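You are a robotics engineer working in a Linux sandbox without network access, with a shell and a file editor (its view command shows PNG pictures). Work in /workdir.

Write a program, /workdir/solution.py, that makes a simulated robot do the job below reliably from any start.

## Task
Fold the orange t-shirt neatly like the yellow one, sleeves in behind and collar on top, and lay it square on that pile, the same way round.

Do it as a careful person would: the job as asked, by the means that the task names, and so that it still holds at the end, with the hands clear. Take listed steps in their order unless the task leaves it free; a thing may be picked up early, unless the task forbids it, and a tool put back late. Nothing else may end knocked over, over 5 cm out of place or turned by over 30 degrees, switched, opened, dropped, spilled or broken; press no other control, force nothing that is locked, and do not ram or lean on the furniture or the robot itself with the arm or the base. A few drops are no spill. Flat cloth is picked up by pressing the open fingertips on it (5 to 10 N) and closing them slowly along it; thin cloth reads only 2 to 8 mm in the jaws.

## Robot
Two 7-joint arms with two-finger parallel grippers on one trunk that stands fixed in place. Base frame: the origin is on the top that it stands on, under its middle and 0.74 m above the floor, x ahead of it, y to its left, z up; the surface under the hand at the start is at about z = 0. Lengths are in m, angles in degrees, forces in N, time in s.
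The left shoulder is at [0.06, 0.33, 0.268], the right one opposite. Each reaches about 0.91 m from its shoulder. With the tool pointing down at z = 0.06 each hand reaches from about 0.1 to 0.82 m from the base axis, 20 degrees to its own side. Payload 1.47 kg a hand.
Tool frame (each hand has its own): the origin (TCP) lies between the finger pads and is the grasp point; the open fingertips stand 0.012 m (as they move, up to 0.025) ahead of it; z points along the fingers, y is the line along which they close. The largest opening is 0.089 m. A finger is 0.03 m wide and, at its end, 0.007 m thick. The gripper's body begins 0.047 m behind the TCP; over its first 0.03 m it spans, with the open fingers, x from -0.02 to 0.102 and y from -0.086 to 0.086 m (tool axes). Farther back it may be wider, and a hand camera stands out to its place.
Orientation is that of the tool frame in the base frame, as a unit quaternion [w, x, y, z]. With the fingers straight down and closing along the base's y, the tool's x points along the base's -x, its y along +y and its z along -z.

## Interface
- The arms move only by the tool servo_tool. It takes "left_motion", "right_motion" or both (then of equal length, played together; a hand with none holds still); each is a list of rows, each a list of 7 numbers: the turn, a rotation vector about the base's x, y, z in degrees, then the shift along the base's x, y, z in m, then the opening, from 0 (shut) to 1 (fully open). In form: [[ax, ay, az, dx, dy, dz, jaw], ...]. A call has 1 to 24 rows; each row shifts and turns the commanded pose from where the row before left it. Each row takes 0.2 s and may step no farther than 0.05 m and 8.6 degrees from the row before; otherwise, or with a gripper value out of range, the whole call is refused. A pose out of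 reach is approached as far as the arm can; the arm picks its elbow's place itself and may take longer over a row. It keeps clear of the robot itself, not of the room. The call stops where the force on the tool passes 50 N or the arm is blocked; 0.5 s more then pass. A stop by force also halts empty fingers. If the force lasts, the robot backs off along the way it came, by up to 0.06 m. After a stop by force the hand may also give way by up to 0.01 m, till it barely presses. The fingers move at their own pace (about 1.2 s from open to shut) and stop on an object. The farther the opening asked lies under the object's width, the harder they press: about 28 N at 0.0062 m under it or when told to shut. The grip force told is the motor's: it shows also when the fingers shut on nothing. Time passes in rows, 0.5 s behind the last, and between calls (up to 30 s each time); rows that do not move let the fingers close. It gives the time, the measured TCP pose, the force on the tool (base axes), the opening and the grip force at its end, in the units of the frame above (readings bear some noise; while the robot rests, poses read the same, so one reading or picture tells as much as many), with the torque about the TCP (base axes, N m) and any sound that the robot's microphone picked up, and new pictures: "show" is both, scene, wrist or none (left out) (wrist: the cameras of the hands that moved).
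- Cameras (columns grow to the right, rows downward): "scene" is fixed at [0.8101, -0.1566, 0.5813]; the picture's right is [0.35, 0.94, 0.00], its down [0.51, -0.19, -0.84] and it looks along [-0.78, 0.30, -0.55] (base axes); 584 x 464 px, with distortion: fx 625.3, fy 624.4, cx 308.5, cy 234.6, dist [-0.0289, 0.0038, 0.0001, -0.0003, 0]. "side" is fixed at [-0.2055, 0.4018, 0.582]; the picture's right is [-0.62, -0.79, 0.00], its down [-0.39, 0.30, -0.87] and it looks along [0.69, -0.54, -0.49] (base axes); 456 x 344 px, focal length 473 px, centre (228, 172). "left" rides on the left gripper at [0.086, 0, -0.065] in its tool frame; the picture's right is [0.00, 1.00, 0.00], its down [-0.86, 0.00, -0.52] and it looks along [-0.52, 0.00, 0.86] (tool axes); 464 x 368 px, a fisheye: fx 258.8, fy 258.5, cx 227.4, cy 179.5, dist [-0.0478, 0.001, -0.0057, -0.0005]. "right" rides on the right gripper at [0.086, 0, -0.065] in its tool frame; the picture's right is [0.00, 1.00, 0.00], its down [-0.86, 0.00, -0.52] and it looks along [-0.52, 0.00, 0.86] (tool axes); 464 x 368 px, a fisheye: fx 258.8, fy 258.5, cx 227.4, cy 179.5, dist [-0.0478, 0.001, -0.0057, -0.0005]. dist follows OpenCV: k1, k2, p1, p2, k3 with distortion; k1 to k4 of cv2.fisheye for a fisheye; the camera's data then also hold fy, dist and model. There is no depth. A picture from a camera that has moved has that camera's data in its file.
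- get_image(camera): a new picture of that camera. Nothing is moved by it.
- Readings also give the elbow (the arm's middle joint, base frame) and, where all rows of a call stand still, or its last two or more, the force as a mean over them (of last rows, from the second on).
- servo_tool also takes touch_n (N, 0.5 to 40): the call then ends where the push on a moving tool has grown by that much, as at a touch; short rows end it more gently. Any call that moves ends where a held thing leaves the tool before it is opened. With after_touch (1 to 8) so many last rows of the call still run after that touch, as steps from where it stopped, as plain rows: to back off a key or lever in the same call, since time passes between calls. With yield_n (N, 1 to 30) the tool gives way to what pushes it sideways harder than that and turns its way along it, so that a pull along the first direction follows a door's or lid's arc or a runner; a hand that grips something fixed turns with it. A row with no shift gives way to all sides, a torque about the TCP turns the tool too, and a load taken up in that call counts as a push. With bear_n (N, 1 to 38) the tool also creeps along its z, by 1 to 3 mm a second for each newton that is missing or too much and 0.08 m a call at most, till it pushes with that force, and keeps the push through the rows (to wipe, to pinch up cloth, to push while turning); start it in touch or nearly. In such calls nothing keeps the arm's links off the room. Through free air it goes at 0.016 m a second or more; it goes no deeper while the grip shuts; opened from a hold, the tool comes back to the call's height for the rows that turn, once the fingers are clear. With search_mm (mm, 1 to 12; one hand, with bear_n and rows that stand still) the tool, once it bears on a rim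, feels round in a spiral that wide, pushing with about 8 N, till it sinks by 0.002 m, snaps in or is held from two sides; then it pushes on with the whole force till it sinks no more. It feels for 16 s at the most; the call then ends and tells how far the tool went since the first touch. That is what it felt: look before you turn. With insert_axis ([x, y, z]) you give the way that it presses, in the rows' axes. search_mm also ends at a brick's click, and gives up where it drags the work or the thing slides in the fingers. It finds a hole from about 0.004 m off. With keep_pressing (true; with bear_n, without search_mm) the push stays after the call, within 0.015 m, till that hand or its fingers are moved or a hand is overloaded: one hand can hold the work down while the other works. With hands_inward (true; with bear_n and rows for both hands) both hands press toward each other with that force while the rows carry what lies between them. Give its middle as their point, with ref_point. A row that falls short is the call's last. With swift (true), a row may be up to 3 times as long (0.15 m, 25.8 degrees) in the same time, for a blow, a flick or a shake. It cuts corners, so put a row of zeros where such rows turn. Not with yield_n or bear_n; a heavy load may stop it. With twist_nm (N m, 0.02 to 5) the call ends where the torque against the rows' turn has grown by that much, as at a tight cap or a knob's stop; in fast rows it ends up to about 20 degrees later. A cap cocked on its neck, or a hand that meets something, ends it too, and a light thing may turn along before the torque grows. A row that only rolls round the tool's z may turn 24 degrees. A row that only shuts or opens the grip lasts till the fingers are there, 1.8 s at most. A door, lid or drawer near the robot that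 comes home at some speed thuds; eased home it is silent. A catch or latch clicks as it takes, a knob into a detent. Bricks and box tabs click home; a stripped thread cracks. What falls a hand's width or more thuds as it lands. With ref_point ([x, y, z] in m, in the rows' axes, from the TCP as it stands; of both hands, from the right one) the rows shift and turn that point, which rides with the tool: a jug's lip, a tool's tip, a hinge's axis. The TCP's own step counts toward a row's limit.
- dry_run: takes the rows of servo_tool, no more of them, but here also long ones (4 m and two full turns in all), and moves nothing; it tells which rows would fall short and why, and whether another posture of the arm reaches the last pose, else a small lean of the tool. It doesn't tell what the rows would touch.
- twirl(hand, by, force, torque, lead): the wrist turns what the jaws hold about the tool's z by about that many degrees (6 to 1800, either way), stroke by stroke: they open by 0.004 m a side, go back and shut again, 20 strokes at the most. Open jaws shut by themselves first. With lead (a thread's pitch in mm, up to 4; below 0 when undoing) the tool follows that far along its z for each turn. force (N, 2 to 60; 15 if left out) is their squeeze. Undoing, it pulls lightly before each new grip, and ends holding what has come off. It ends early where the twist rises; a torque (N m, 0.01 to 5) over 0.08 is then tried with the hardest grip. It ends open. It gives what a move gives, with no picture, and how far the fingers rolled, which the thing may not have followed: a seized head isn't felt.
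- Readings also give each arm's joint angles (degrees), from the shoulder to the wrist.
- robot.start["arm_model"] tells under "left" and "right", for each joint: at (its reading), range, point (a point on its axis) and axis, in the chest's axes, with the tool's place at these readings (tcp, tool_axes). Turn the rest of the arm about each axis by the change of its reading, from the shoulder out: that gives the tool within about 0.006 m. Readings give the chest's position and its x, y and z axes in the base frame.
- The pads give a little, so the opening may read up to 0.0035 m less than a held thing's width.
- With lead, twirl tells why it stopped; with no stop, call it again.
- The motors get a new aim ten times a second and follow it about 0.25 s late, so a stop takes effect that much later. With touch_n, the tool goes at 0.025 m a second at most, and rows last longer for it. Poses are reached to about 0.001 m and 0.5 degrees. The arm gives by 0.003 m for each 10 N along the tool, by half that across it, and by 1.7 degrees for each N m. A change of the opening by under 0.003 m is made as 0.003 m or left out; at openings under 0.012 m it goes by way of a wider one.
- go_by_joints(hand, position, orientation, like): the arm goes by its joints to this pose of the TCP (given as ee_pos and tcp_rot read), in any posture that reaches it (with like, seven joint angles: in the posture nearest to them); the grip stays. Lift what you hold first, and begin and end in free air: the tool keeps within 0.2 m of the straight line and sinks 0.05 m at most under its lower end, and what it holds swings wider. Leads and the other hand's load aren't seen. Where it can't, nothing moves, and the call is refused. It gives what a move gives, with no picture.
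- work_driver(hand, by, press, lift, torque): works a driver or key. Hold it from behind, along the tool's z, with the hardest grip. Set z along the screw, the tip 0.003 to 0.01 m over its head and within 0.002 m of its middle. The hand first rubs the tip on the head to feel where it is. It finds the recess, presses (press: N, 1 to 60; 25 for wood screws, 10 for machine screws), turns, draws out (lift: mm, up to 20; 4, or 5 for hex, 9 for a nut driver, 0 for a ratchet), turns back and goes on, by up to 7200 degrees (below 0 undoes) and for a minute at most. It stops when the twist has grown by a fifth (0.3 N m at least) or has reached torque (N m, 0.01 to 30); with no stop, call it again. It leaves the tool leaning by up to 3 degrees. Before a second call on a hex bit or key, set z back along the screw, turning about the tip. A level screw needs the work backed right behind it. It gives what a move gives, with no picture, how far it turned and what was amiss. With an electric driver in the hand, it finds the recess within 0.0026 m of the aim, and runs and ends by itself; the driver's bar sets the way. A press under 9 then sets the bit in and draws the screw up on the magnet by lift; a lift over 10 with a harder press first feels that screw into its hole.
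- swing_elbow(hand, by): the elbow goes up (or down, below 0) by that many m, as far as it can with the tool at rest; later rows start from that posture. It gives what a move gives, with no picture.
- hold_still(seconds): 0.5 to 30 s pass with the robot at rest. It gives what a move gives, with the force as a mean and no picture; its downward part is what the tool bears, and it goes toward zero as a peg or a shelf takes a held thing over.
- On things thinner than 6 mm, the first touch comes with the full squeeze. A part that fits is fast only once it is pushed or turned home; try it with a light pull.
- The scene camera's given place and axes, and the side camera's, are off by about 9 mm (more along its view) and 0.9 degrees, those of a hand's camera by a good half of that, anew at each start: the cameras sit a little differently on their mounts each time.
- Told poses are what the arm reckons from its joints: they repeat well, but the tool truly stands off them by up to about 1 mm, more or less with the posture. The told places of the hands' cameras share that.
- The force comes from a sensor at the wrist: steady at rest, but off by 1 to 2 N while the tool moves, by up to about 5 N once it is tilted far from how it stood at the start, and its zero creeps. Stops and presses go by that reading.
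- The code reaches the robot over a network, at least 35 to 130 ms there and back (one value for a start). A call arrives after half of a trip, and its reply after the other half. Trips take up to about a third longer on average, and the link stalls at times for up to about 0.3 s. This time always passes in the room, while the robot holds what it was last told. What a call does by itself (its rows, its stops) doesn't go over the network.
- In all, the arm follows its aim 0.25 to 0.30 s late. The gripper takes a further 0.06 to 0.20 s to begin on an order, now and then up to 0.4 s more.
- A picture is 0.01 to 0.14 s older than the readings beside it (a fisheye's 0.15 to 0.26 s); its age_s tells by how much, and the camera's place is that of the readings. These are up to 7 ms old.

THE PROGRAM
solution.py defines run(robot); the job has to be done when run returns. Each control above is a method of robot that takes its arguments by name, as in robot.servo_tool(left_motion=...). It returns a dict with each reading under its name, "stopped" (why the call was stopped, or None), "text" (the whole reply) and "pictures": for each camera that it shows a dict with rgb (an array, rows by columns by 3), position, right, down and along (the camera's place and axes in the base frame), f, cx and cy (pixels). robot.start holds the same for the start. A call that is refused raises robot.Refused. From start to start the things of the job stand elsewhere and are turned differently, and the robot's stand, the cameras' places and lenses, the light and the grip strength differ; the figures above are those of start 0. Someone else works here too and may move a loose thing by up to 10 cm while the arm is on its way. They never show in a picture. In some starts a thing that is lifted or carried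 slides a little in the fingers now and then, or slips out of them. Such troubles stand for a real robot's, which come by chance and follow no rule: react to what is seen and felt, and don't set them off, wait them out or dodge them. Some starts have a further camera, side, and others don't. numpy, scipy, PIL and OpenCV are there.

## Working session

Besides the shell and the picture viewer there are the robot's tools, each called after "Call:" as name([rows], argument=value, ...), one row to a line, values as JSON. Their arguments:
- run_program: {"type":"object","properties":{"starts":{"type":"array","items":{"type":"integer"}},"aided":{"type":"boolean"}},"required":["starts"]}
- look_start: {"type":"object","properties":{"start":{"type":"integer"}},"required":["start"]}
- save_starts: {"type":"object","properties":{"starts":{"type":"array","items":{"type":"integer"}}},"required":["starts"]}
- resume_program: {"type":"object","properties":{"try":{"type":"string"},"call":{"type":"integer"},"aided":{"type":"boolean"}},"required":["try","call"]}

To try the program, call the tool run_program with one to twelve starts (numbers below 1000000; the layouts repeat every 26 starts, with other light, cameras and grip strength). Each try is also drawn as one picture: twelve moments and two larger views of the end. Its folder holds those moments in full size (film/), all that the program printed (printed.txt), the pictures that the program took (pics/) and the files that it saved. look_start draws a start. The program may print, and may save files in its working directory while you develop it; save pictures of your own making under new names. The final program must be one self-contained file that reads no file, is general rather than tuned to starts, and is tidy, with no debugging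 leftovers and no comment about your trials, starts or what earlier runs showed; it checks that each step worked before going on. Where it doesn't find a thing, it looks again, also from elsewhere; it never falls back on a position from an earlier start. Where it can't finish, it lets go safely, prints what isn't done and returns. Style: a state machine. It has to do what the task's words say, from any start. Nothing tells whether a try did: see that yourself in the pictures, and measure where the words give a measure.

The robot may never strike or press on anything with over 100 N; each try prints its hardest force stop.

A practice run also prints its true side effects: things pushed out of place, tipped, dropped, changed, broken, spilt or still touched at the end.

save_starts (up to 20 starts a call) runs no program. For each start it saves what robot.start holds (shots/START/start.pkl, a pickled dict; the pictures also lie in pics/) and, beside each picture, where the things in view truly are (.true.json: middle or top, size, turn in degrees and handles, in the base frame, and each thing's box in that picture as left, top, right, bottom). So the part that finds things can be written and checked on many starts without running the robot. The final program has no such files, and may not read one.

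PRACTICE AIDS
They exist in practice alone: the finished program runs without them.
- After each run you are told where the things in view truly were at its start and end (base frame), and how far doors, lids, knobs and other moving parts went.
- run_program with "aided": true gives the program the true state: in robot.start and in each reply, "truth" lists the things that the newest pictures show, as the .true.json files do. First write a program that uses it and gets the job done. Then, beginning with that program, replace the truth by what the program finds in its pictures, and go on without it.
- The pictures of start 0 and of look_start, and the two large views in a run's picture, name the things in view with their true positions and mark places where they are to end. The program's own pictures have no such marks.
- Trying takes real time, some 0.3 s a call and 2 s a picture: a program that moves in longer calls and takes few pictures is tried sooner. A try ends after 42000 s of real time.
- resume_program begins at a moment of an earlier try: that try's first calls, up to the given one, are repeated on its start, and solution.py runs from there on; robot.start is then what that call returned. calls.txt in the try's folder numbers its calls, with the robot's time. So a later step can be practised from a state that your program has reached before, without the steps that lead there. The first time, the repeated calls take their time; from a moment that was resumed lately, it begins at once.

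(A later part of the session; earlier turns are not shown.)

```bash
cd /workdir && cat src/6_plan.py
```

```text
# -------------------------------------------------------------------------------------- planning

PINCH_Z, TOW_Z, LAY_Z = 0.03, 0.037, 0.04
EDGE_INSET = 0.005  # of a grip from the cloth's edge; a deeper one leaves the edge turned over
PACKET_INSET = 0.016  # of a grip that is to catch all layers of a folded piece
CORNER_HALF = 0.066  # half the distance of the hands on the corners of the folded shirt
TURNS = list(itertools.product((1, 0, -1), (0, 1, 2)))
HOLDS = list(itertools.product((1, -1), TURNS))
CLOSE_HOLDS = [hold for hold in HOLDS if hold[1] != (0, 1)]  # side by side, the cameras cannot both be inward
# The ways to hang the shirt: the left one of the two grips on the pattern, the way along the pattern in
# which the hands then lay it out, and how far it hangs down. A blind hold is reckoned as one near the top.
HANGS = {"hem": ((0.14, EDGE_INSET), -1, 0.42), "blind": ((0.125, 0.355), 1, 0.36)}
GRIPS = {"hem": "hem", "edge": "hem", "shoulders": "blind", "tips": "blind"}  # as which way each grip is reckoned
HANG_COST, ONE_HAND_COST, OVER_PILE_COST, TOW_COST, HAUL_COST = 4.0, 10.0, 12.0, 14.0, 25.0
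LATTICE = np.array([0.025, 0.025, 15.0])  # the steps between the frames that are weighed
PACKET_LENGTH = 0.215
PIVOT = 0.65  # a piece that is pulled by one end turns about the point at this share of its length
TIGHTEST_BEND = 28.0  # over the square of its length: the turn per metre that such a piece can follow
HANG_CARE, FLAP_CARE, PACKET_CARE = 0.3, 1.5, 6.0
FLAP_GRIPS = np.array([(0.15, 0.018), (0.19, 0.295)])  # at the corner of the hem and at the end of the sleeve
BODY_RIM = np.array([(side * a, b) for side in (1, -1) for a, b in
                     [(0.05, 0.425), (0.13, 0.385), *itertools.product((0.05, BODY_HALF), np.arange(0, 0.36, 0.06))]])
HEM_RIM = BODY_RIM[BODY_RIM[:, 1] < 0.1]
SLEEVE_RIM = np.array([(0.2, 0.24), (0.21, 0.29), (0.19, 0.35), (-0.2, 0.24), (-0.21, 0.29), (-0.19, 0.35)])


def plain_cost(room, poses, care):
    """The burden of poses as they are; hopeless ones are not worked out."""
    out, line = poses[..., :2] - SHOULDERS[:, :2], poses[..., 0, :2] - poses[..., 1, :2]
    turns = poses[..., 3] - bearing(out)
    low, high = np.array(WRIST_RANGE).T
    hopeful = ((turns > low) & (turns < high) & (norm(out) < 0.9)).all((0, -1)) & (line[..., 1] > -0.77 * norm(line)).all(0)
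    costs = np.full(poses.shape[:-2], np.inf)
    if hopeful.any():
        costs[:, hopeful] = burden(room, poses[:, hopeful], care)
    return costs


def least_cost(room, ways, levels, care, extras=0.0):
    """For each case, the worst burden on the best way. The poses are given by ways, stages and cases.

    Where every way is blocked, the hands are twisted and leant to see whether that frees one.
    """
    poses = np.swapaxes(ways, 0, 1)
    costs = plain_cost(room, poses, care)
    totals = costs.max(0) + extras
    doubtful = (totals.min(0) >= BLOCKED) & np.isfinite(totals) & (np.asarray(extras) < BLOCKED)
    for cost, stage, level in zip(costs, poses, levels):
        rows = doubtful & (cost >= BLOCKED)
        if rows.any():
            cost[rows] = 2 + np.concatenate([relieved(room, part, level, care) for part in portions(stage[rows], 200)])
            doubtful &= cost < BLOCKED
    return np.minimum((costs.max(0) + extras).min(0), 9 * BLOCKED)


def lone_cost(room, pick, put, closing, ground):
    """How awkward it is for the better hand to take cloth at pick and put it down, its jaws closing along that bearing."""
    return np.maximum(lone_strains(room, np.c_[pick, closing], 1.0, ground), lone_strains(room, np.c_[put, closing], 0.0)).min(-1)


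def lone_strains(room, frames, level, ground=0.0):
    """The strain of either hand, either way round, on the ground at these frames, its jaws closing along them."""
    xy, closing, costs = frames[:, :2], frames[:, 2], []
    for hand, turn in itertools.product((0, 1), (90, -90)):
        poses = stance(hand, xy, ground + LAY_Z - 0.01 * level, wrist_yaw(hand, xy, closing + turn), 0.0, level)
        cost = arm_strain(room, hand, poses)[0]
        rows = (cost >= BLOCKED) & (norm(xy - SHOULDERS[hand, :2]) < 0.9)
        if rows.any():
            cost[rows] = 2 + np.concatenate([leanings(room, hand, part, level)[0].min(1) for part in portions(poses[rows], 200)])
        costs.append(cost)
    return np.stack(costs, -1)


def roughly(cost_of, frames):
    """The costs of frames; if they are many, those of the nearest points of the lattice."""
    if len(frames) < 200:
        return cost_of(frames)
    cells = np.round(frames / LATTICE)
    cells[:, 2] %= 360 / LATTICE[2]
    cells, back = np.unique(cells, axis=0, return_inverse=True)
    return cost_of(cells * LATTICE)[back.ravel()]


def tow_courses(length):
    """Courses of frames, seen from the first, through which a folded piece follows as its near end is pulled."""
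    bends = [*itertools.product((-1, 0, 1), repeat=2), (0.5, 0.5), (-0.5, -0.5)]
    for travel, bend in itertools.product((0.06, 0.12, 0.2, 0.3), bends):
        turns = np.r_[0, np.cumsum(np.repeat(bend, 4))] / 8 * min(TIGHTEST_BEND * travel / length ** 2, 110)
        pivots = np.r_[[[0, 0]], np.cumsum(heading((turns[1:] + turns[:-1]) / 2), 0)] * -travel / 8
        yield np.c_[pivots + PIVOT * length * (heading(0) - heading(turns)), turns]


def haul_courses(starts, end, count=25):
    """The frames through which the halved shirt, pulled by its folded edge, gets to a frame and arrives straight."""
    starts, lever = np.atleast_2d(starts), PIVOT * PACKET_LENGTH
    first, last = on_table(starts, 0, lever), on_table(end, 0, lever)
    span = norm(last - first)[:, None] * (1 + (wrap(starts[:, 2:] - end[2]) / 200) ** 2)
    knots = [first, first - 0.3 * span * heading(starts[:, 2]), *(last + back * span * heading(end[2]) for back in (0.45, 0.2, 0))]
    curve, times = interpolate.BPoly(np.array(knots)[:, None], (0, 1)), np.linspace(0, 1, count)
    directions = wrap(bearing(-curve(times, 1)), starts[:, 2])
    return np.dstack([curve(times) - lever * heading(directions), directions]).swapaxes(0, 1)


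def sharpness(courses):
    """The sharpest bend of each haul, as a share of what the shirt can follow."""
    travels = norm(np.diff(on_table(courses, 0, PIVOT * PACKET_LENGTH), axis=1))
    return (abs(np.diff(courses[..., 2])) / travels).max(1) * PACKET_LENGTH ** 2 / TIGHTEST_BEND


def rim_of(length):
    """Places along the sides of a folded piece, across and along."""
    return np.array(list(itertools.product((-0.085, 0.085), np.linspace(0, length, 5))))


def placed(frames, course):
    """A course that is seen from its first frame, begun at each of these frames."""
    frames = frames[:, None]
    return np.dstack([on_table(frames, course[:, 1], course[:, 0]), frames[..., 2] + course[:, 2]])


def towing(frames):
    """Rows of x, y, z and direction for a hand that pulls a folded piece over the table through these frames."""
    return np.c_[on_table(frames, 0, PACKET_INSET), np.full(len(frames), TOW_Z), frames[:, 2]]


def alike(frames, frame, distance, angle):
    return (norm(frames[:, :2] - frame[:2]) < distance) & (abs(wrap(frames[:, 2] - frame[2])) < angle)


def pair_on(frames, across, along, z):
    """The pair poses with the left hand at this place in the frames and the right hand opposite."""
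    return pair_at(on_table(frames, across, along), on_table(frames, -across, along), z)


class Berth:
    """A place to turn the halved shirt over onto. Its frame runs from the middle of the folded edge to the collar."""

    def __init__(self, frame, length, top):
        self.frame, self.length, self.top = frame, length, top

    def landing(self, left_side, half=CORNER_HALF):
        """The course of pair poses that draws the hanging, folded shirt over the collar's end onto this place."""
        beyond = self.length + 0.04
        places = np.r_[[(beyond, self.length + 0.03)], between((beyond, self.length + 0.015), (0.062, 0.042), 9),
                       [(0.029, 0.032)]]
        return np.array([pair_on(self.frame, left_side * half, along, max(self.top + z, LAY_Z)) for along, z in places])


class Pile(Berth):
    """The pile of folded shirts."""

    def __init__(self, box, top):
        frame, self.width, length = box.bounds()
        super().__init__(frame, length, top)
        self.box, self.middle = box, on_table(frame, 0, length / 2)

    def outside(self, xy):
        """How far places lie outside the pile's outline."""
        across, along = in_frame(self.frame, xy)
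        return np.maximum(abs(across) - self.width / 2, abs(along - self.length / 2) - self.length / 2)

    def hauling(self, start):
        """Rows of x, y, z and direction for a hand that pulls the halved shirt from a frame on the table onto the pile."""
        rows = towing(haul_courses(start, np.r_[on_table(self.frame, 0, 0.01), self.frame[2]])[0])
        travel = np.r_[0, np.cumsum(norm(np.diff(rows[:, :2], axis=0)))]
        edge = travel[np.argmax(self.outside(rows[:, :2]) < 0)]
        rows[:, 2] = np.interp(travel, (max(edge - 0.07, 0), max(edge - 0.03, 0.02), edge + 0.04, edge + 0.1),
                               (TOW_Z, self.top + 0.055, self.top + 0.055, self.top + 0.036))
        return rows


class Planner:
    """Where to lay the shirt so that it can be folded there, and by which grips to get it there.

    A hold is the side of the pattern that the left hand is on as the shirt lies face down, and the turns
    of the hands. A face is 1 for face down and -1 for face up.
    """

    def __init__(self, room, pile):
        self.room, self.pile = room, pile
        lattice = np.mgrid[0.2:0.7:0.025, -0.45:0.46:0.025, 0:360:15]
        middles = lattice.reshape(3, -1).T
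        frames = np.c_[middles[:, :2] - 0.21 * heading(middles[:, 2]), middles[:, 2]]
        cramped = np.minimum(self.cramped(frames), self.over_pile(frames))
        keep = np.argsort(cramped + 8 * norm(middles[:, :2] - (0.35, 0)))[:2000]
        keep = keep[cramped[keep] < BLOCKED]
        self.frames = frames[keep]

        def with_margin(costs):
            """Raise the costs of places whose neighbours are bad, as the cloth falls only roughly as planned."""
            sums = np.zeros((2, len(frames)))
            sums[0, keep], sums[1, keep] = np.minimum(costs, BLOCKED), 1
            total, count = (ndimage.uniform_filter(part.reshape(lattice.shape[1:]), 3, mode="wrap") for part in sums)
            return costs + 0.15 * total.ravel()[keep] / count.ravel()[keep]

        self.pick, self.lay = {}, {}
        for grip, (side, turns) in itertools.product(HANGS, HOLDS):
            course = self.course(self.frames, grip, side)
            stages = [pair_stance(pairs, turns) for pairs in course[[-1, -4, 1, 12]]]
            self.lay[grip, side, turns] = cramped[keep] + least_cost(room, [stages], [0.0] * 4, HANG_CARE)
            if grip == "hem":
                stages = [pair_stance(raised(course[-1], PINCH_Z - LAY_Z), turns, 1.0)]
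                self.pick[side, turns] = with_margin(least_cost(room, [stages], [1.0], HANG_CARE))
        self.berths = [(self.landing_costs([pile])[:, 0], pile), *self.stagings()]
        self.landings = np.min([costs for costs, _ in self.berths], 0)
        self.landings -= min(self.landings.min(), BLOCKED / 2)
        self.fold = with_margin(self.fold_cost(self.frames)) + self.cramped(self.frames) - cramped[keep]
        self.onward, self.wear, self.shunned = {}, np.zeros(len(keep)), np.zeros((0, 3))
        self.look_ahead()

    def landing_costs(self, berths):
        """For each of the close holds and each berth, how awkward it is to turn the shirt over onto it."""
        costs = []
        for side, turns in CLOSE_HOLDS:
            stages = np.array([pair_stance(berth.landing(-side)[[-1, 0, 6]], turns) for berth in berths]).swapaxes(0, 1)
            costs.append(least_cost(self.room, [stages], [0.0] * 3, PACKET_CARE))
        return np.array(costs)

    def stagings(self):
        """Berths on the table from which one hand can haul the shirt onto the pile, each with its costs by holds."""
        room, pile, rim = self.room, self.pile, rim_of(PACKET_LENGTH)
        across, along, turn = np.mgrid[-0.48:0.49:0.03, 0.12:0.46:0.03, -135:136:15].reshape(3, -1)
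        frames = np.c_[on_table(pile.frame, across, along), pile.frame[2] + turn]
        courses = haul_courses(frames, pile.frame)
        gaps = self.clearance(room.bare, courses[:, ::4].reshape(-1, 3), rim).reshape(len(frames), -1).min(1)
        costs = (HAUL_COST + 6 * sharpness(courses) + abs(turn) / 10 + 20 * pile.outside(frames[:, :2])
                 + tightness(gaps + 0.005, 0.03, 3))
        usable = ((costs < BLOCKED) & (sharpness(courses) < 1) & (self.clearance(room.floor, frames, rim) > 0.01)
                  & (pile.outside(frames[:, :2]) > 0.05) & (norm(frames[:, None, :2] - SHOULDERS[:, :2]) < 0.85).all(1))
        last = lone_strains(room, pile.frame[None], 0.0, pile.top)
        for part in portions(np.flatnonzero(usable)[np.argsort(costs[usable])][:600], 60) if usable.any() else ():
            berths = [Berth(frame, pile.length, 0.0) for frame in frames[part]]
            by_holds = self.landing_costs(berths) + costs[part] + np.maximum(lone_strains(room, frames[part], 1.0), last).min(1)
            if by_holds.min() < BLOCKED:
                return [(by_holds[:, k], berths[k]) for k in np.unique(by_holds.argmin(1)) if by_holds[:, k].min() < BLOCKED]
        return []

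    def look_ahead(self):
        """Work out, for each face and place, what remains to be done if the shirt is next hung by its hem."""
        self.onward = {face: np.full(len(self.frames), 9 * BLOCKED) for face in (1, -1)}
        for _ in range(3):
            held = {hold: self.choices(*hold).min(initial=9 * BLOCKED) for hold in HOLDS}
            self.onward = {face: np.min([self.pick[side, turns] + held[side * face, turns] for side, turns in HOLDS], 0)
                           for face in (1, -1)}

    def tried(self, frame, cost=4.0):
        """Make places like this one dearer for a while, so that the job does not go round in circles."""
        self.wear = 0.9 * self.wear + cost * (2 * alike(self.frames, frame, 0.035, 10) + alike(self.frames, frame, 0.07, 25)) / 3
        self.look_ahead()

    def shun(self, frame):
        """Note that the shirt lay flat in this frame and could not be folded."""
        self.shunned = np.r_[self.shunned, [frame]]
        self.tried(frame, 12.0)

    def suits(self, frame):
        """Whether a shirt that lies flat in this frame can be folded there; if few places do, a near miss is worth a try."""
        limit = BLOCKED if len(self.shunned) < 3 else 2 * BLOCKED
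        return not alike(self.shunned, frame, 0.02, 6).any() and self.fold_cost(frame)[0] < limit

    def holds_for(self, room, pile):
        """Whether the pile and the other things still stand as they did for this plan."""
        near = (norm(room.grid.xy - (0.3, 0)) < 0.45) & (np.maximum(room.floor, self.room.floor) < 0.1)
        return (norm(pile.middle - self.pile.middle) < 0.01 and abs(wrap(pile.frame[2] - self.pile.frame[2])) < 5
                and np.percentile(abs(room.floor - self.room.floor)[near], 95) < 0.02)

    @staticmethod
    def course(frames, grip, side):
        """The pair poses by which the hanging shirt is laid into these frames, from just above the table on."""
        (across, along), way, drop = HANGS[grip]
        places = np.r_[[(drop, drop + 0.04)], between((drop, drop), (0, 0), 20)]
        return np.array([pair_on(frames, side * across, along - way * back, LAY_Z + z) for back, z in places])

    def choices(self, side, turns):
        """For each place where a shirt held by its hem may be laid, face down and face up, the cost of all the rest."""
        return HANG_COST + self.wear + np.array([self.lay["hem", side, turns] + np.minimum(self.fold, self.onward[1]),
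                                                 self.lay["hem", -side, turns] + self.onward[-1]])

    def blind_choices(self, turns):
        """The same for a hold on unknown places, which is taken to leave the hem trailing, either side up."""
        rests = np.array([self.onward[face] for face in (1, -1)])
        rest = np.minimum(rests, rests.min() + 20).mean(0) + rests.min(0) - rests.min()
        return HANG_COST + self.wear + np.array([self.lay["blind", side, turns] + rest for side in (1, -1)])

    def best_places(self, costs, count=2):
        """The cheapest places that lie well apart."""
        costs = costs.copy()
        for _ in range(count if len(costs) else 0):
            best = np.argmin(costs)
            yield best
            costs[alike(self.frames, self.frames[best], 0.06, 20)] = np.inf

    def clearance(self, field, frames, rim):
        return self.room.grid.read(field, on_table(frames[:, None], *rim.T)).min(1)

    def cramped(self, frames, field=None):
        """How short of room the flat shirt is in these frames."""
        body, sleeves = (self.clearance(self.room.floor if field is None else field, frames, rim) for rim in (BODY_RIM, SLEEVE_RIM))
        return tightness(body + 0.012, 0.06, 8) + tightness(sleeves + 0.05, 0.075, 4)

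    def over_pile(self, frames):
        """The same for a shirt that is only to be taken up again, and may lie on the pile but for its hem."""
        return OVER_PILE_COST + self.cramped(frames, self.room.bare) + tightness(self.clearance(self.room.low, frames, HEM_RIM), 0.06, 8)

    def fold_cost(self, frames):
        """How awkward it is to fold in both sides, to halve the shirt and to move it to the pile from these frames."""
        frames = np.atleast_2d(frames)
        total = 2 * BLOCKED * (self.clearance(self.room.floor, frames, BODY_RIM) < -0.025)
        for step in (self.flap_cost, lambda part: self.flap_cost(part, -1),
                     lambda part: self.with_tows(part, BODY_LENGTH, self.strip_cost)):
            left = total < BLOCKED
            if left.any():
                total[left] += step(frames[left])
        return total

    def tow_costs(self, frames, length, cost_of):
        """For each course and each frame, the cost of towing a piece of this length and of the rest of the job."""
        costs, ends = [], []
        for course in tow_courses(length):
            rows = placed(frames, course[::2])
            room = self.clearance(self.room.floor, rows.reshape(-1, 3), rim_of(length)).reshape(len(frames), -1)
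            costs.append(TOW_COST + 10 * norm(course[-1, :2]) + abs(np.diff(course[:, 2])).sum() / 40
                         + tightness(room.min(1) - np.minimum(room[:, 0], 0) + 0.004, 0.03, 3))
            ends.append(rows[:, -1])
        costs, ends = np.array(costs), np.array(ends)
        first = np.broadcast_to(lone_strains(self.room, frames, 1.0), (*costs.shape, 4))
        left = (costs < BLOCKED) & (first.min(-1) < BLOCKED)
        costs[~left] += BLOCKED
        if left.any():
            last = roughly(lambda part: lone_strains(self.room, part, 0.0), ends[left])
            costs[left] += np.maximum(first[left], last).min(-1) + roughly(cost_of, ends[left])
        return costs

    def with_tows(self, frames, length, cost_of):
        """The costs of going on with a piece at these frames, after towing it elsewhere if that is better."""
        costs = cost_of(frames)
        dear = costs > 2 * TOW_COST
        if dear.any():
            costs[dear] = np.minimum(costs[dear], self.tow_costs(frames[dear], length, cost_of).min(0))
        return costs

    def flap_cost(self, frames, side=1):
        picks = [on_table(frames, side * across, along) for across, along in FLAP_GRIPS]
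        puts = [on_table(frames, side * (self.pile.width - across), along) for across, along in FLAP_GRIPS]
        grounds = np.c_[np.zeros(len(frames)), self.room.height(picks[1][:, None])]  # a sleeve may lie on the pile
        ways = np.array([(pair_stance(pair_at(*picks[::order], PINCH_Z), turns, 1.0),
                          pair_stance(pair_at(*puts[::order], LAY_Z), turns)) for order, turns in HOLDS])
        ways[:, 0, ..., 2] += [grounds[:, ::order] for order, _ in HOLDS]
        singly = sum(lone_cost(self.room, pick, put, frames[:, 2] + 90, ground) for pick, put, ground in zip(picks, puts, grounds.T))
        return np.minimum(least_cost(self.room, ways, (1.0, 0.0), FLAP_CARE), ONE_HAND_COST + singly) + 200 * grounds[:, 1]

    def strip_cost(self, frames):
        """How awkward it is to halve a shirt whose sides are folded in, and then to move it to the pile."""
        stages = ((0.008, LAY_Z, 1.0), (0.37, LAY_Z, 0.0), (0.19, 0.14, 0.5))
        ways = [[pair_stance(pair_on(frames, side * CORNER_HALF, along, z), turns, level) for along, z, level in stages]
                for side, turns in CLOSE_HOLDS]
        costs = least_cost(self.room, ways, [level for *_, level in stages], PACKET_CARE / 2)
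        left = costs < BLOCKED
        if left.any():
            creases = np.c_[on_table(frames[left], 0, BODY_LENGTH - PACKET_LENGTH), frames[left, 2]]
            costs[left] += self.with_tows(creases, PACKET_LENGTH, self.packet_cost)
        return costs

    def packet_cost(self, frames):
        """How awkward it is to move the halved shirt to the pile."""
        return self.pick_cost(frames, self.landings)

    def pick_cost(self, frames, onward):
        """The cost of taking the halved shirt up by the best of the close holds, each with its cost to follow."""
        ways = [[pair_stance(pair_on(frames, side * CORNER_HALF, PACKET_INSET, LAY_Z), turns, 1.0)] for side, turns in CLOSE_HOLDS]
        return least_cost(self.room, ways, (1.0,), PACKET_CARE, onward[:, None])
```

```bash
cd /workdir && cat src/8_hands.py src/0_dev.py
```

```text
# ------------------------------------------------------------------------------- handling cloth

FINGER_HALF_WIDTH = 0.015
WIDEST = {"hem": 0.15, "blind": 0.18}  # half the distance to which the hands part to draw the shirt taut
TRAILING_LEAN = 20.0  # as cloth is put down the fingers point back along it, so that its end falls flat


def by_fingertips(leg, hands):
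    """The leg shifted so that leaning fingers meet the table where upright ones would."""
    leg = leg.copy()
    for hand in hands:
        closing, ahead = heading(leg[:, hand, 3] + 90), heading(leg[:, hand, 3])
        roll, pitch = (np.radians((leg[:, hand, 4:] * axis).sum(-1)) for axis in (closing, ahead))
        leg[:, hand, :2] -= TIP * np.sin(roll)[:, None] * closing
        leg[:, hand, 2] += TIP * (np.cos(np.hypot(roll, pitch)) - 1) + 0.8 * FINGER_HALF_WIDTH * abs(np.sin(pitch))
    return leg


def arc(start, end, height, count=13):
    """Rows from start to end, with z in the third column going over an arc of this height."""
    angles = np.linspace(0, np.pi, count)
    rows = start + np.outer((1 - np.cos(angles)) / 2, end - start)
    rows[:, 2] += height * np.sin(angles)
    return rows


def trailing(way, count):
    return -TRAILING_LEAN * np.outer(np.clip(np.linspace(-0.5, 1.2, count), 0, 1), unit(way))


class Hands:
    """The ways to take up cloth and put it down."""

    def __init__(self, arms, eyes):
        self.arms, self.eyes = arms, eyes
        self.random = np.random.default_rng(2)

    def choose(self, plans, care=0.0, hands_of=lambda plan: (0, 1)):
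        """Of plans (cost, legs, levels, ...) in rising cost, the one that the arms can follow best, eased."""
        room, plans = self.eyes.room, iter(plans)
        for _ in range(5):
            tried = []
            for plan in itertools.islice(plans, 8):
                path, worst = eased_path(room, plan[1], plan[2], hands_of(plan), care=care)
                tried.append((plan[0] + worst, len(tried), worst, path, plan))
                if min(tried)[0] < plan[0] + 2:
                    break
            log("choose", np.array([(t[4][0], t[2]) for t in tried]).round().astype(int).tolist()) if tried else 0  #DEV
            for rank, (_, _, worst, path, plan) in enumerate(sorted(tried)):
                if worst < BLOCKED:
                    self.arms.get_ready(room, path[0][0], 45, 0.09)
                    others = variations(room, path, plan[2], hands_of(plan), self.random, care)
                    for legs in itertools.chain([path], itertools.islice(others, 12 * (rank < 2))):
                        legs = [by_fingertips(leg, hands_of(plan)) for leg in legs]
                        if self.can_follow(legs):
                            return legs, plan
        raise OutOfReach("the arms cannot make this move")

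    def can_follow(self, path):
        return any(self.arms.in_reach(approach + path) for approach in self.arms.routes(self.eyes.room, path[0][0])[:2])

    def ranked(self, plans, care):
        """The hopeful plans, in the order of their costs and of the burdens where they take up and put down the cloth."""
        ends = [[plan[1][leg][-1] for plan in plans] for leg in (0, -1)]
        costs = least_cost(self.eyes.room, [ends], (1.0, 0.0), care) + [plan[0] for plan in plans]
        return [plans[index] for index in np.argsort(costs)[:12] if costs[index] < 3.5 * BLOCKED]

    def pinch(self, hands, down, opening):
        """Go down this leg, press the open fingertips on the cloth and close them."""
        arms = self.arms
        arms.travel(self.eyes.room, down[0], jaw=opening)
        free = arms.pushes
        arms.move([down], hands=hands, stride=0.02, touch_n=9)
        if norm((arms.poses - down[-1])[:, :2]).max() > 0.015:
            raise Setback("a hand fell short")
        for hand in hands:
            if arms.poses[hand, 2] > PINCH_Z + 0.014 and arms.pushes[hand] < free[hand] + 3:
                lower = arms.poses.copy()
                lower[hand, 2] = PINCH_Z + 0.004
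                arms.move([lower[None]], hands=(hand,), stride=0.004, touch_n=4)
        for _ in range(2):
            arms.grip(hands, (opening, opening / 2, 0), bear_n=7)
            if arms.widths[list(hands)].max() < THICKEST:
                break
        if not self.holds(hands):
            raise Setback("the fingers caught no cloth")

    def holds(self, hands):
        return all(EMPTY < width < THICKEST for width in self.arms.widths[list(hands)])

    def put_down(self, hands, leg, way, opening=0.35, stride=0.045):
        """Carry the cloth along the leg, let go and draw the fingers off it."""
        self.arms.follow([leg], hands=hands, stride=stride)
        held = self.holds(hands)
        self.arms.grip(hands, (opening, opening))
        away = np.repeat(self.arms.poses[None], 2, 0)
        for hand in hands:
            away[:, hand, :3] += np.c_[np.outer((0.018, 0.03), unit(way)), (0.015, 0.07)]
        self.arms.move([away[:1], away[1:]], hands=hands, stride=0.025)
        if not held:
            raise Setback("the cloth slipped from the fingers")

    def alone(self, courses, level, tilt=0.0):
        """The hand that can best follow one of these courses while the other keeps aside, its legs and that course.

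        A course is a cost and rows of points; a fourth column gives the bearing along which the jaws close.
        """
        room, plans = self.eyes.room, []
        for (cost, rows), hand in itertools.product(courses, (0, 1)):
            xy, middle = rows[:, :2], rows[len(rows) // 2]
            if len(middle) > 3:
                yaws = [rows[:, 3] - middle[3] + wrist_yaw(hand, middle[:2], middle[3] + turn) for turn in (90, -90)]
            else:
                yaws = [bearing(xy - SHOULDERS[hand, :2]) + turn for turn in (180, 130, 230)]
            for yaw in yaws:
                twist = stance(hand, xy, rows[:, 2], yaw, tilt, level)[2, 3] - yaw[2]
                poses = stance(hand, xy, rows[:, 2], yaw + twist, tilt, level)
                legs = [np.stack([poses, np.tile(aside, (len(poses), 1))][::1 - 2 * hand], 1)
                        for aside in parking(room, 1 - hand)]
                costs = [strain(room, leg).max() for leg in legs]
                leg = legs[np.argmin(np.round(costs))]
                plans.append((cost + min(costs) / 20 + abs(twist) / 10, [leg[:3], leg[3:]], [1, level[3:]], rows, hand))
        path, (*_, rows, hand) = self.choose(sorted(plans, key=lambda plan: plan[0]), hands_of=lambda plan: plan[-1:])
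        return hand, path, rows

    def drag(self, options, folding=False):
        """Take the cloth with one hand and carry it over an arc, by one of these options: a doubt and a move.

        A move is a start, an end and the height of the arc between them.
        """
        doubts, moves = zip(*options)
        courses = [np.r_[between(raised(start, 0.05), start, 3), arc(start, end, height)] for start, end, height in moves]
        way, count = (moves[0][1] - moves[0][0])[:2], len(courses[0]) - 3
        if folding:
            courses = [np.c_[rows, np.full(len(rows), bearing(way))] for rows in courses]
        hand, (down, over), _ = self.alone(zip(doubts, courses), np.r_[1, 1, 1, np.linspace(1, 0, count)],
                                           np.r_[np.zeros((3, 2)), trailing(way, count)])
        self.pinch((hand,), down, 0.4)
        self.put_down((hand,), over, way, stride=0.03)

    def tow(self, options):
        """Pull a folded piece by the middle of its near end, and give its frame there.

        An option is a cost and rows of x, y, z and the direction in which the piece lies behind the hand.
        """
        courses = [(cost, np.r_[between(raised(rows[0], 0.05), raised(rows[0], -0.005), 3), rows]) for cost, rows in options]
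        hand, (down, along), rows = self.alone(courses, np.r_[1, 1, 1, np.linspace(1, 0, len(options[0][1]))])
        log("tow", hand, rows[3], rows[-1])  #DEV
        self.pinch((hand,), down, 0.55)
        self.put_down((hand,), along, -heading(rows[-1, 3]), stride=0.012)
        return np.r_[rows[-1, :2] - PACKET_INSET * heading(rows[-1, 3]), rows[-1, 3]]

    def feel(self, places):
        """The height of what lies at one of these places, by a light touch of the shut fingertips."""
        arms = self.arms
        hand, (down, _), _ = self.alone([(0, between([*xy, 0.17], [*xy, 0.11], 6)) for xy in places], np.ones(6))
        arms.travel(self.eyes.room, down[0], jaw=0.0)
        deep = down[-1:].copy()
        deep[:, hand, 2] -= 0.11
        arms.move([down], hands=(hand,), touch_n=3) or arms.move([deep], hands=(hand,), stride=0.002, touch_n=3)
        lean = np.radians(norm(arms.poses[hand, 4:]))
        height = arms.poses[hand, 2] - TIP * np.cos(lean) - FINGER_HALF_WIDTH * np.sin(lean)
        arms.move([down[:1]], jaw=0.4, hands=(hand,))
        return height

    def fold(self, options, care):
        """Take the cloth with both hands and fold it over, by one of these options: a doubt and two moves."""
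        room, plans = self.eyes.room, []
        way = sum(end - start for start, end, _ in options[0][1])[:2]
        for (doubt, moves), (order, turns) in itertools.product(options, HOLDS):
            points = np.stack([arc(*move) for move in moves[::order]], 1)
            level = np.linspace(1, 0, len(points))
            over = pair_at(points[:, 0, :2], points[:, 1, :2], 0.0)
            over[:, 2], over[:, 3] = points[..., 2].mean(1), wrap(over[:, 3], over[0, 3])
            legs = [pair_stance(between(raised(over[0], 0.05), over[0], 3), turns, 1.0),
                    pair_stance(over, turns, level, trailing(way, len(over)))]
            legs[1][..., 2] = points[..., 2]
            legs[0][..., 2] += legs[1][0, :, 2] - over[0, 2]
            plans.append((doubt, legs, [1, level]))
        (down, over), _ = self.choose(self.ranked(plans, care), care)
        self.pinch((0, 1), down, 0.4)
        self.put_down((0, 1), over, way, stride=0.03)

    def hanging(self, cost, pick, over, course, turns):
        """The plan to take cloth up at the pair pose pick, lift it by way of over, and lay it along the course."""
        room = self.eyes.room
        up = np.r_[between(pick, over, 7)[:-1], between(over, np.r_[course[0, :4], pick[4]], 7)]
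        level = np.clip(np.linspace(1, -2, len(up)), 0, 1)
        legs = [pair_stance(between(raised(pick, 0.05), pick, 3), turns, 1.0), pair_stance(up, turns, level),
                self.laying_leg(course, turns)]
        swept = np.concatenate([between(*leg[:, :2], 5) for leg in legs[1][3:]])
        cost += tightness(room.grid.read(room.tall, swept).min() + 0.01, 0.12, 4)
        return cost, legs, [1, level, 0], course, turns

    @staticmethod
    def laying_leg(course, turns):
        return pair_stance(course, turns, 0.0, trailing(course[-1, :2] - course[0, :2], len(course)))

    def stretch(self, most):
        """Part the hands till the cloth between them is taut; give half their distance."""
        arms = self.arms
        line = arms.poses[0, :2] - arms.poses[1, :2]
        outward = np.zeros((2, 6))
        outward[:, :2] = np.outer((1, -1), unit(line))
        leg = arms.poses + np.arange(0, max(most - norm(line) / 2, 0.001), 0.0025)[:, None, None] * outward
        leg = leg[:max(np.cumprod(strain(self.eyes.room, leg) < BLOCKED).sum(), 1)]
        stopped = arms.move([leg], hands=(0, 1), stride=0.0025, touch_n=3) if len(leg) > 1 else None
        if stopped:
            arms.move([(arms.poses - 0.002 * outward)[None]], hands=(0, 1))
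        tips = arms.poses[:, :3] + TIP * attitude(arms.poses).apply([0, 0, 1])
        return norm(tips[0] - tips[1]) / 2

    def hang(self, plans):
        """Hang the shirt from both hands, draw it taut and lay it out; give the course, the grip and the frame chosen."""
        (down, up, lay), (*_, course, turns, grip, frame) = self.choose(plans, HANG_CARE)
        log("hang", grip, "pick", down[-1, :, :2].ravel(), "start", course[1], "end", course[-1], turns)  #DEV
        self.pinch((0, 1), down, 0.4)
        self.arms.follow([up], hands=(0, 1))
        if self.holds((0, 1)):
            taut = self.stretch(WIDEST[GRIPS[grip]])
            log("taut", taut)  #DEV
            for half in np.linspace(taut, min(taut, course[0, 4]), 3):
                leg = self.laying_leg(np.c_[course[:, :4], np.full(len(course), half)], turns)
                (leg,), worst = eased_path(self.eyes.room, [leg], [0], start=self.arms.poses, care=HANG_CARE)
                leg = by_fingertips(leg, (0, 1))
                if worst < BLOCKED and self.arms.in_reach([leg]):
                    lay = leg
                    break
        self.put_down((0, 1), lay, course[-1, :2] - course[0, :2])
        return course, grip, frame

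    def carry(self, plans):
        """Lift the folded shirt by its folded edge, let it come to rest and lay it down slowly."""
        (down, up, lay), (*_, course, turns) = self.choose(self.ranked(plans, PACKET_CARE), PACKET_CARE)
        log("hang packet", "pick", down[-1, :, :2].ravel(), "start", course[0], "end", course[-1], turns)  #DEV
        self.pinch((0, 1), down, 0.55)
        self.arms.follow([up], hands=(0, 1), stride=0.03)
        self.arms.robot.hold_still(seconds=1.0)
        self.put_down((0, 1), lay, course[-1, :2] - course[0, :2], stride=0.02)


def log(*a):
    with open("log.txt", "a") as f, np.printoptions(precision=3, suppress=True, linewidth=250):
        print(*[round(float(x), 3) if isinstance(x, (float, np.floating)) else x for x in a], file=f)


def log_move(arms, hands, aim, options):
    r = arms.reading
    log("  mv t=%.0f" % r["time_s"], r["stopped"] or "", *options, *[
        "| %s %s f%s w%.1f e%s j%s%s" % (HANDS[h][0], np.r_[arms.poses[h, :3] * 1000, arms.poses[h, 3:]].round().astype(int).tolist(),
                               np.round(r[HANDS[h] + "_contact_force"]).astype(int).tolist(), arms.widths[h] * 1000,
                               (arms.elbows[h] * 100).round().astype(int).tolist(), np.round(r[HANDS[h] + "_joint angles"]).astype(int).tolist(),
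                               " SHORT %.0f" % (1000 * norm(aim[h, :3] - arms.poses[h, :3])) if norm(aim[h, :3] - arms.poses[h, :3]) > 0.01 else "")
        for h in hands])


def rgb_above(view, grid, z):
    c, r = view.pixels(np.dstack([grid.xy, np.full(grid.xy.shape[:2], z)]))
    return cv2.remap(np.ascontiguousarray(view.picture["rgb"][..., ::-1]), c.astype(np.float32), r.astype(np.float32), cv2.INTER_CUBIC)


def room_image(room):
    im = np.full((*room.tall.shape, 3), 225, np.uint8)
    im[room.floor < 0] = 170
    im[room.tall < 0] = (110, 60, 60)
    im[room.low < 0] = (200, 255, 255)
    im[room.pile] = (0, 220, 220)
    im[room.shirt] = (0, 120, 255)
    return im


def stash(name, shape, **more):
    import pickle
    pickle.dump(dict(picture=shape.view.picture, axes=shape.view.axes, z=shape.z, low=shape.grid.low, mask=np.packbits(shape.mask), size=shape.mask.shape, **more), open("s%02d_%s.pkl" % (keep.__defaults__[0][0], name), "wb"))


def keep(name, im, n=[0]):
    n[0] += 1
    cv2.imwrite("k%02d_%s.png" % (n[0], name), im)
    log("  pic", n[0], name)


def shape_image(shape, fit=None, marks=(), box=None):
    g = shape.grid
    im = rgb_above(shape.view, g, shape.z)
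    P = lambda p: (int(round((p[1] - g.low[1]) / g.cell)), int(round((p[0] - g.low[0]) / g.cell)))
    for p in shape.rim[::5]:
        im[P(p)[::-1]] = (255, 255, 255)
    if fit is not None:
        for p, m in zip(on_table(fit.frame, *(PATTERN.points * fit.scale).T), shape.matches(fit.frame, 0.012, fit.scale)[0]):
            cv2.circle(im, P(p), 1, (0, 255, 0) if m > 0.5 else (255, 0, 0), -1)
    if box is not None:
        c = on_table(box.frame, np.array([1, 1, -1, -1]) * box.width / 2, np.array([0, 1, 1, 0]) * box.length)
        for p in c:
            cv2.drawMarker(im, P(p), (255, 0, 0), cv2.MARKER_CROSS, 7)
        cv2.circle(im, P(on_table(box.frame, 0, box.length + 0.02)), 2, (0, 0, 255), -1)
    for p in marks:
        cv2.circle(im, P(p), 3, (255, 0, 255), 1)
    c = P(shape.middle); r = 150
    im = cv2.copyMakeBorder(im, r, r, r, r, 0)[c[1]:c[1] + 2 * r, c[0]:c[0] + 2 * r].copy()
    if fit is not None:
        cv2.putText(im, "%.2f c%.2f s%.0f,%.0f" % (fit.score, fit.cover, fit.sleeves[0] * 1e4, fit.sleeves[1] * 1e4), (3, im.shape[0] - 6), 0, 0.7, (255, 255, 255), 2)
    return im
```

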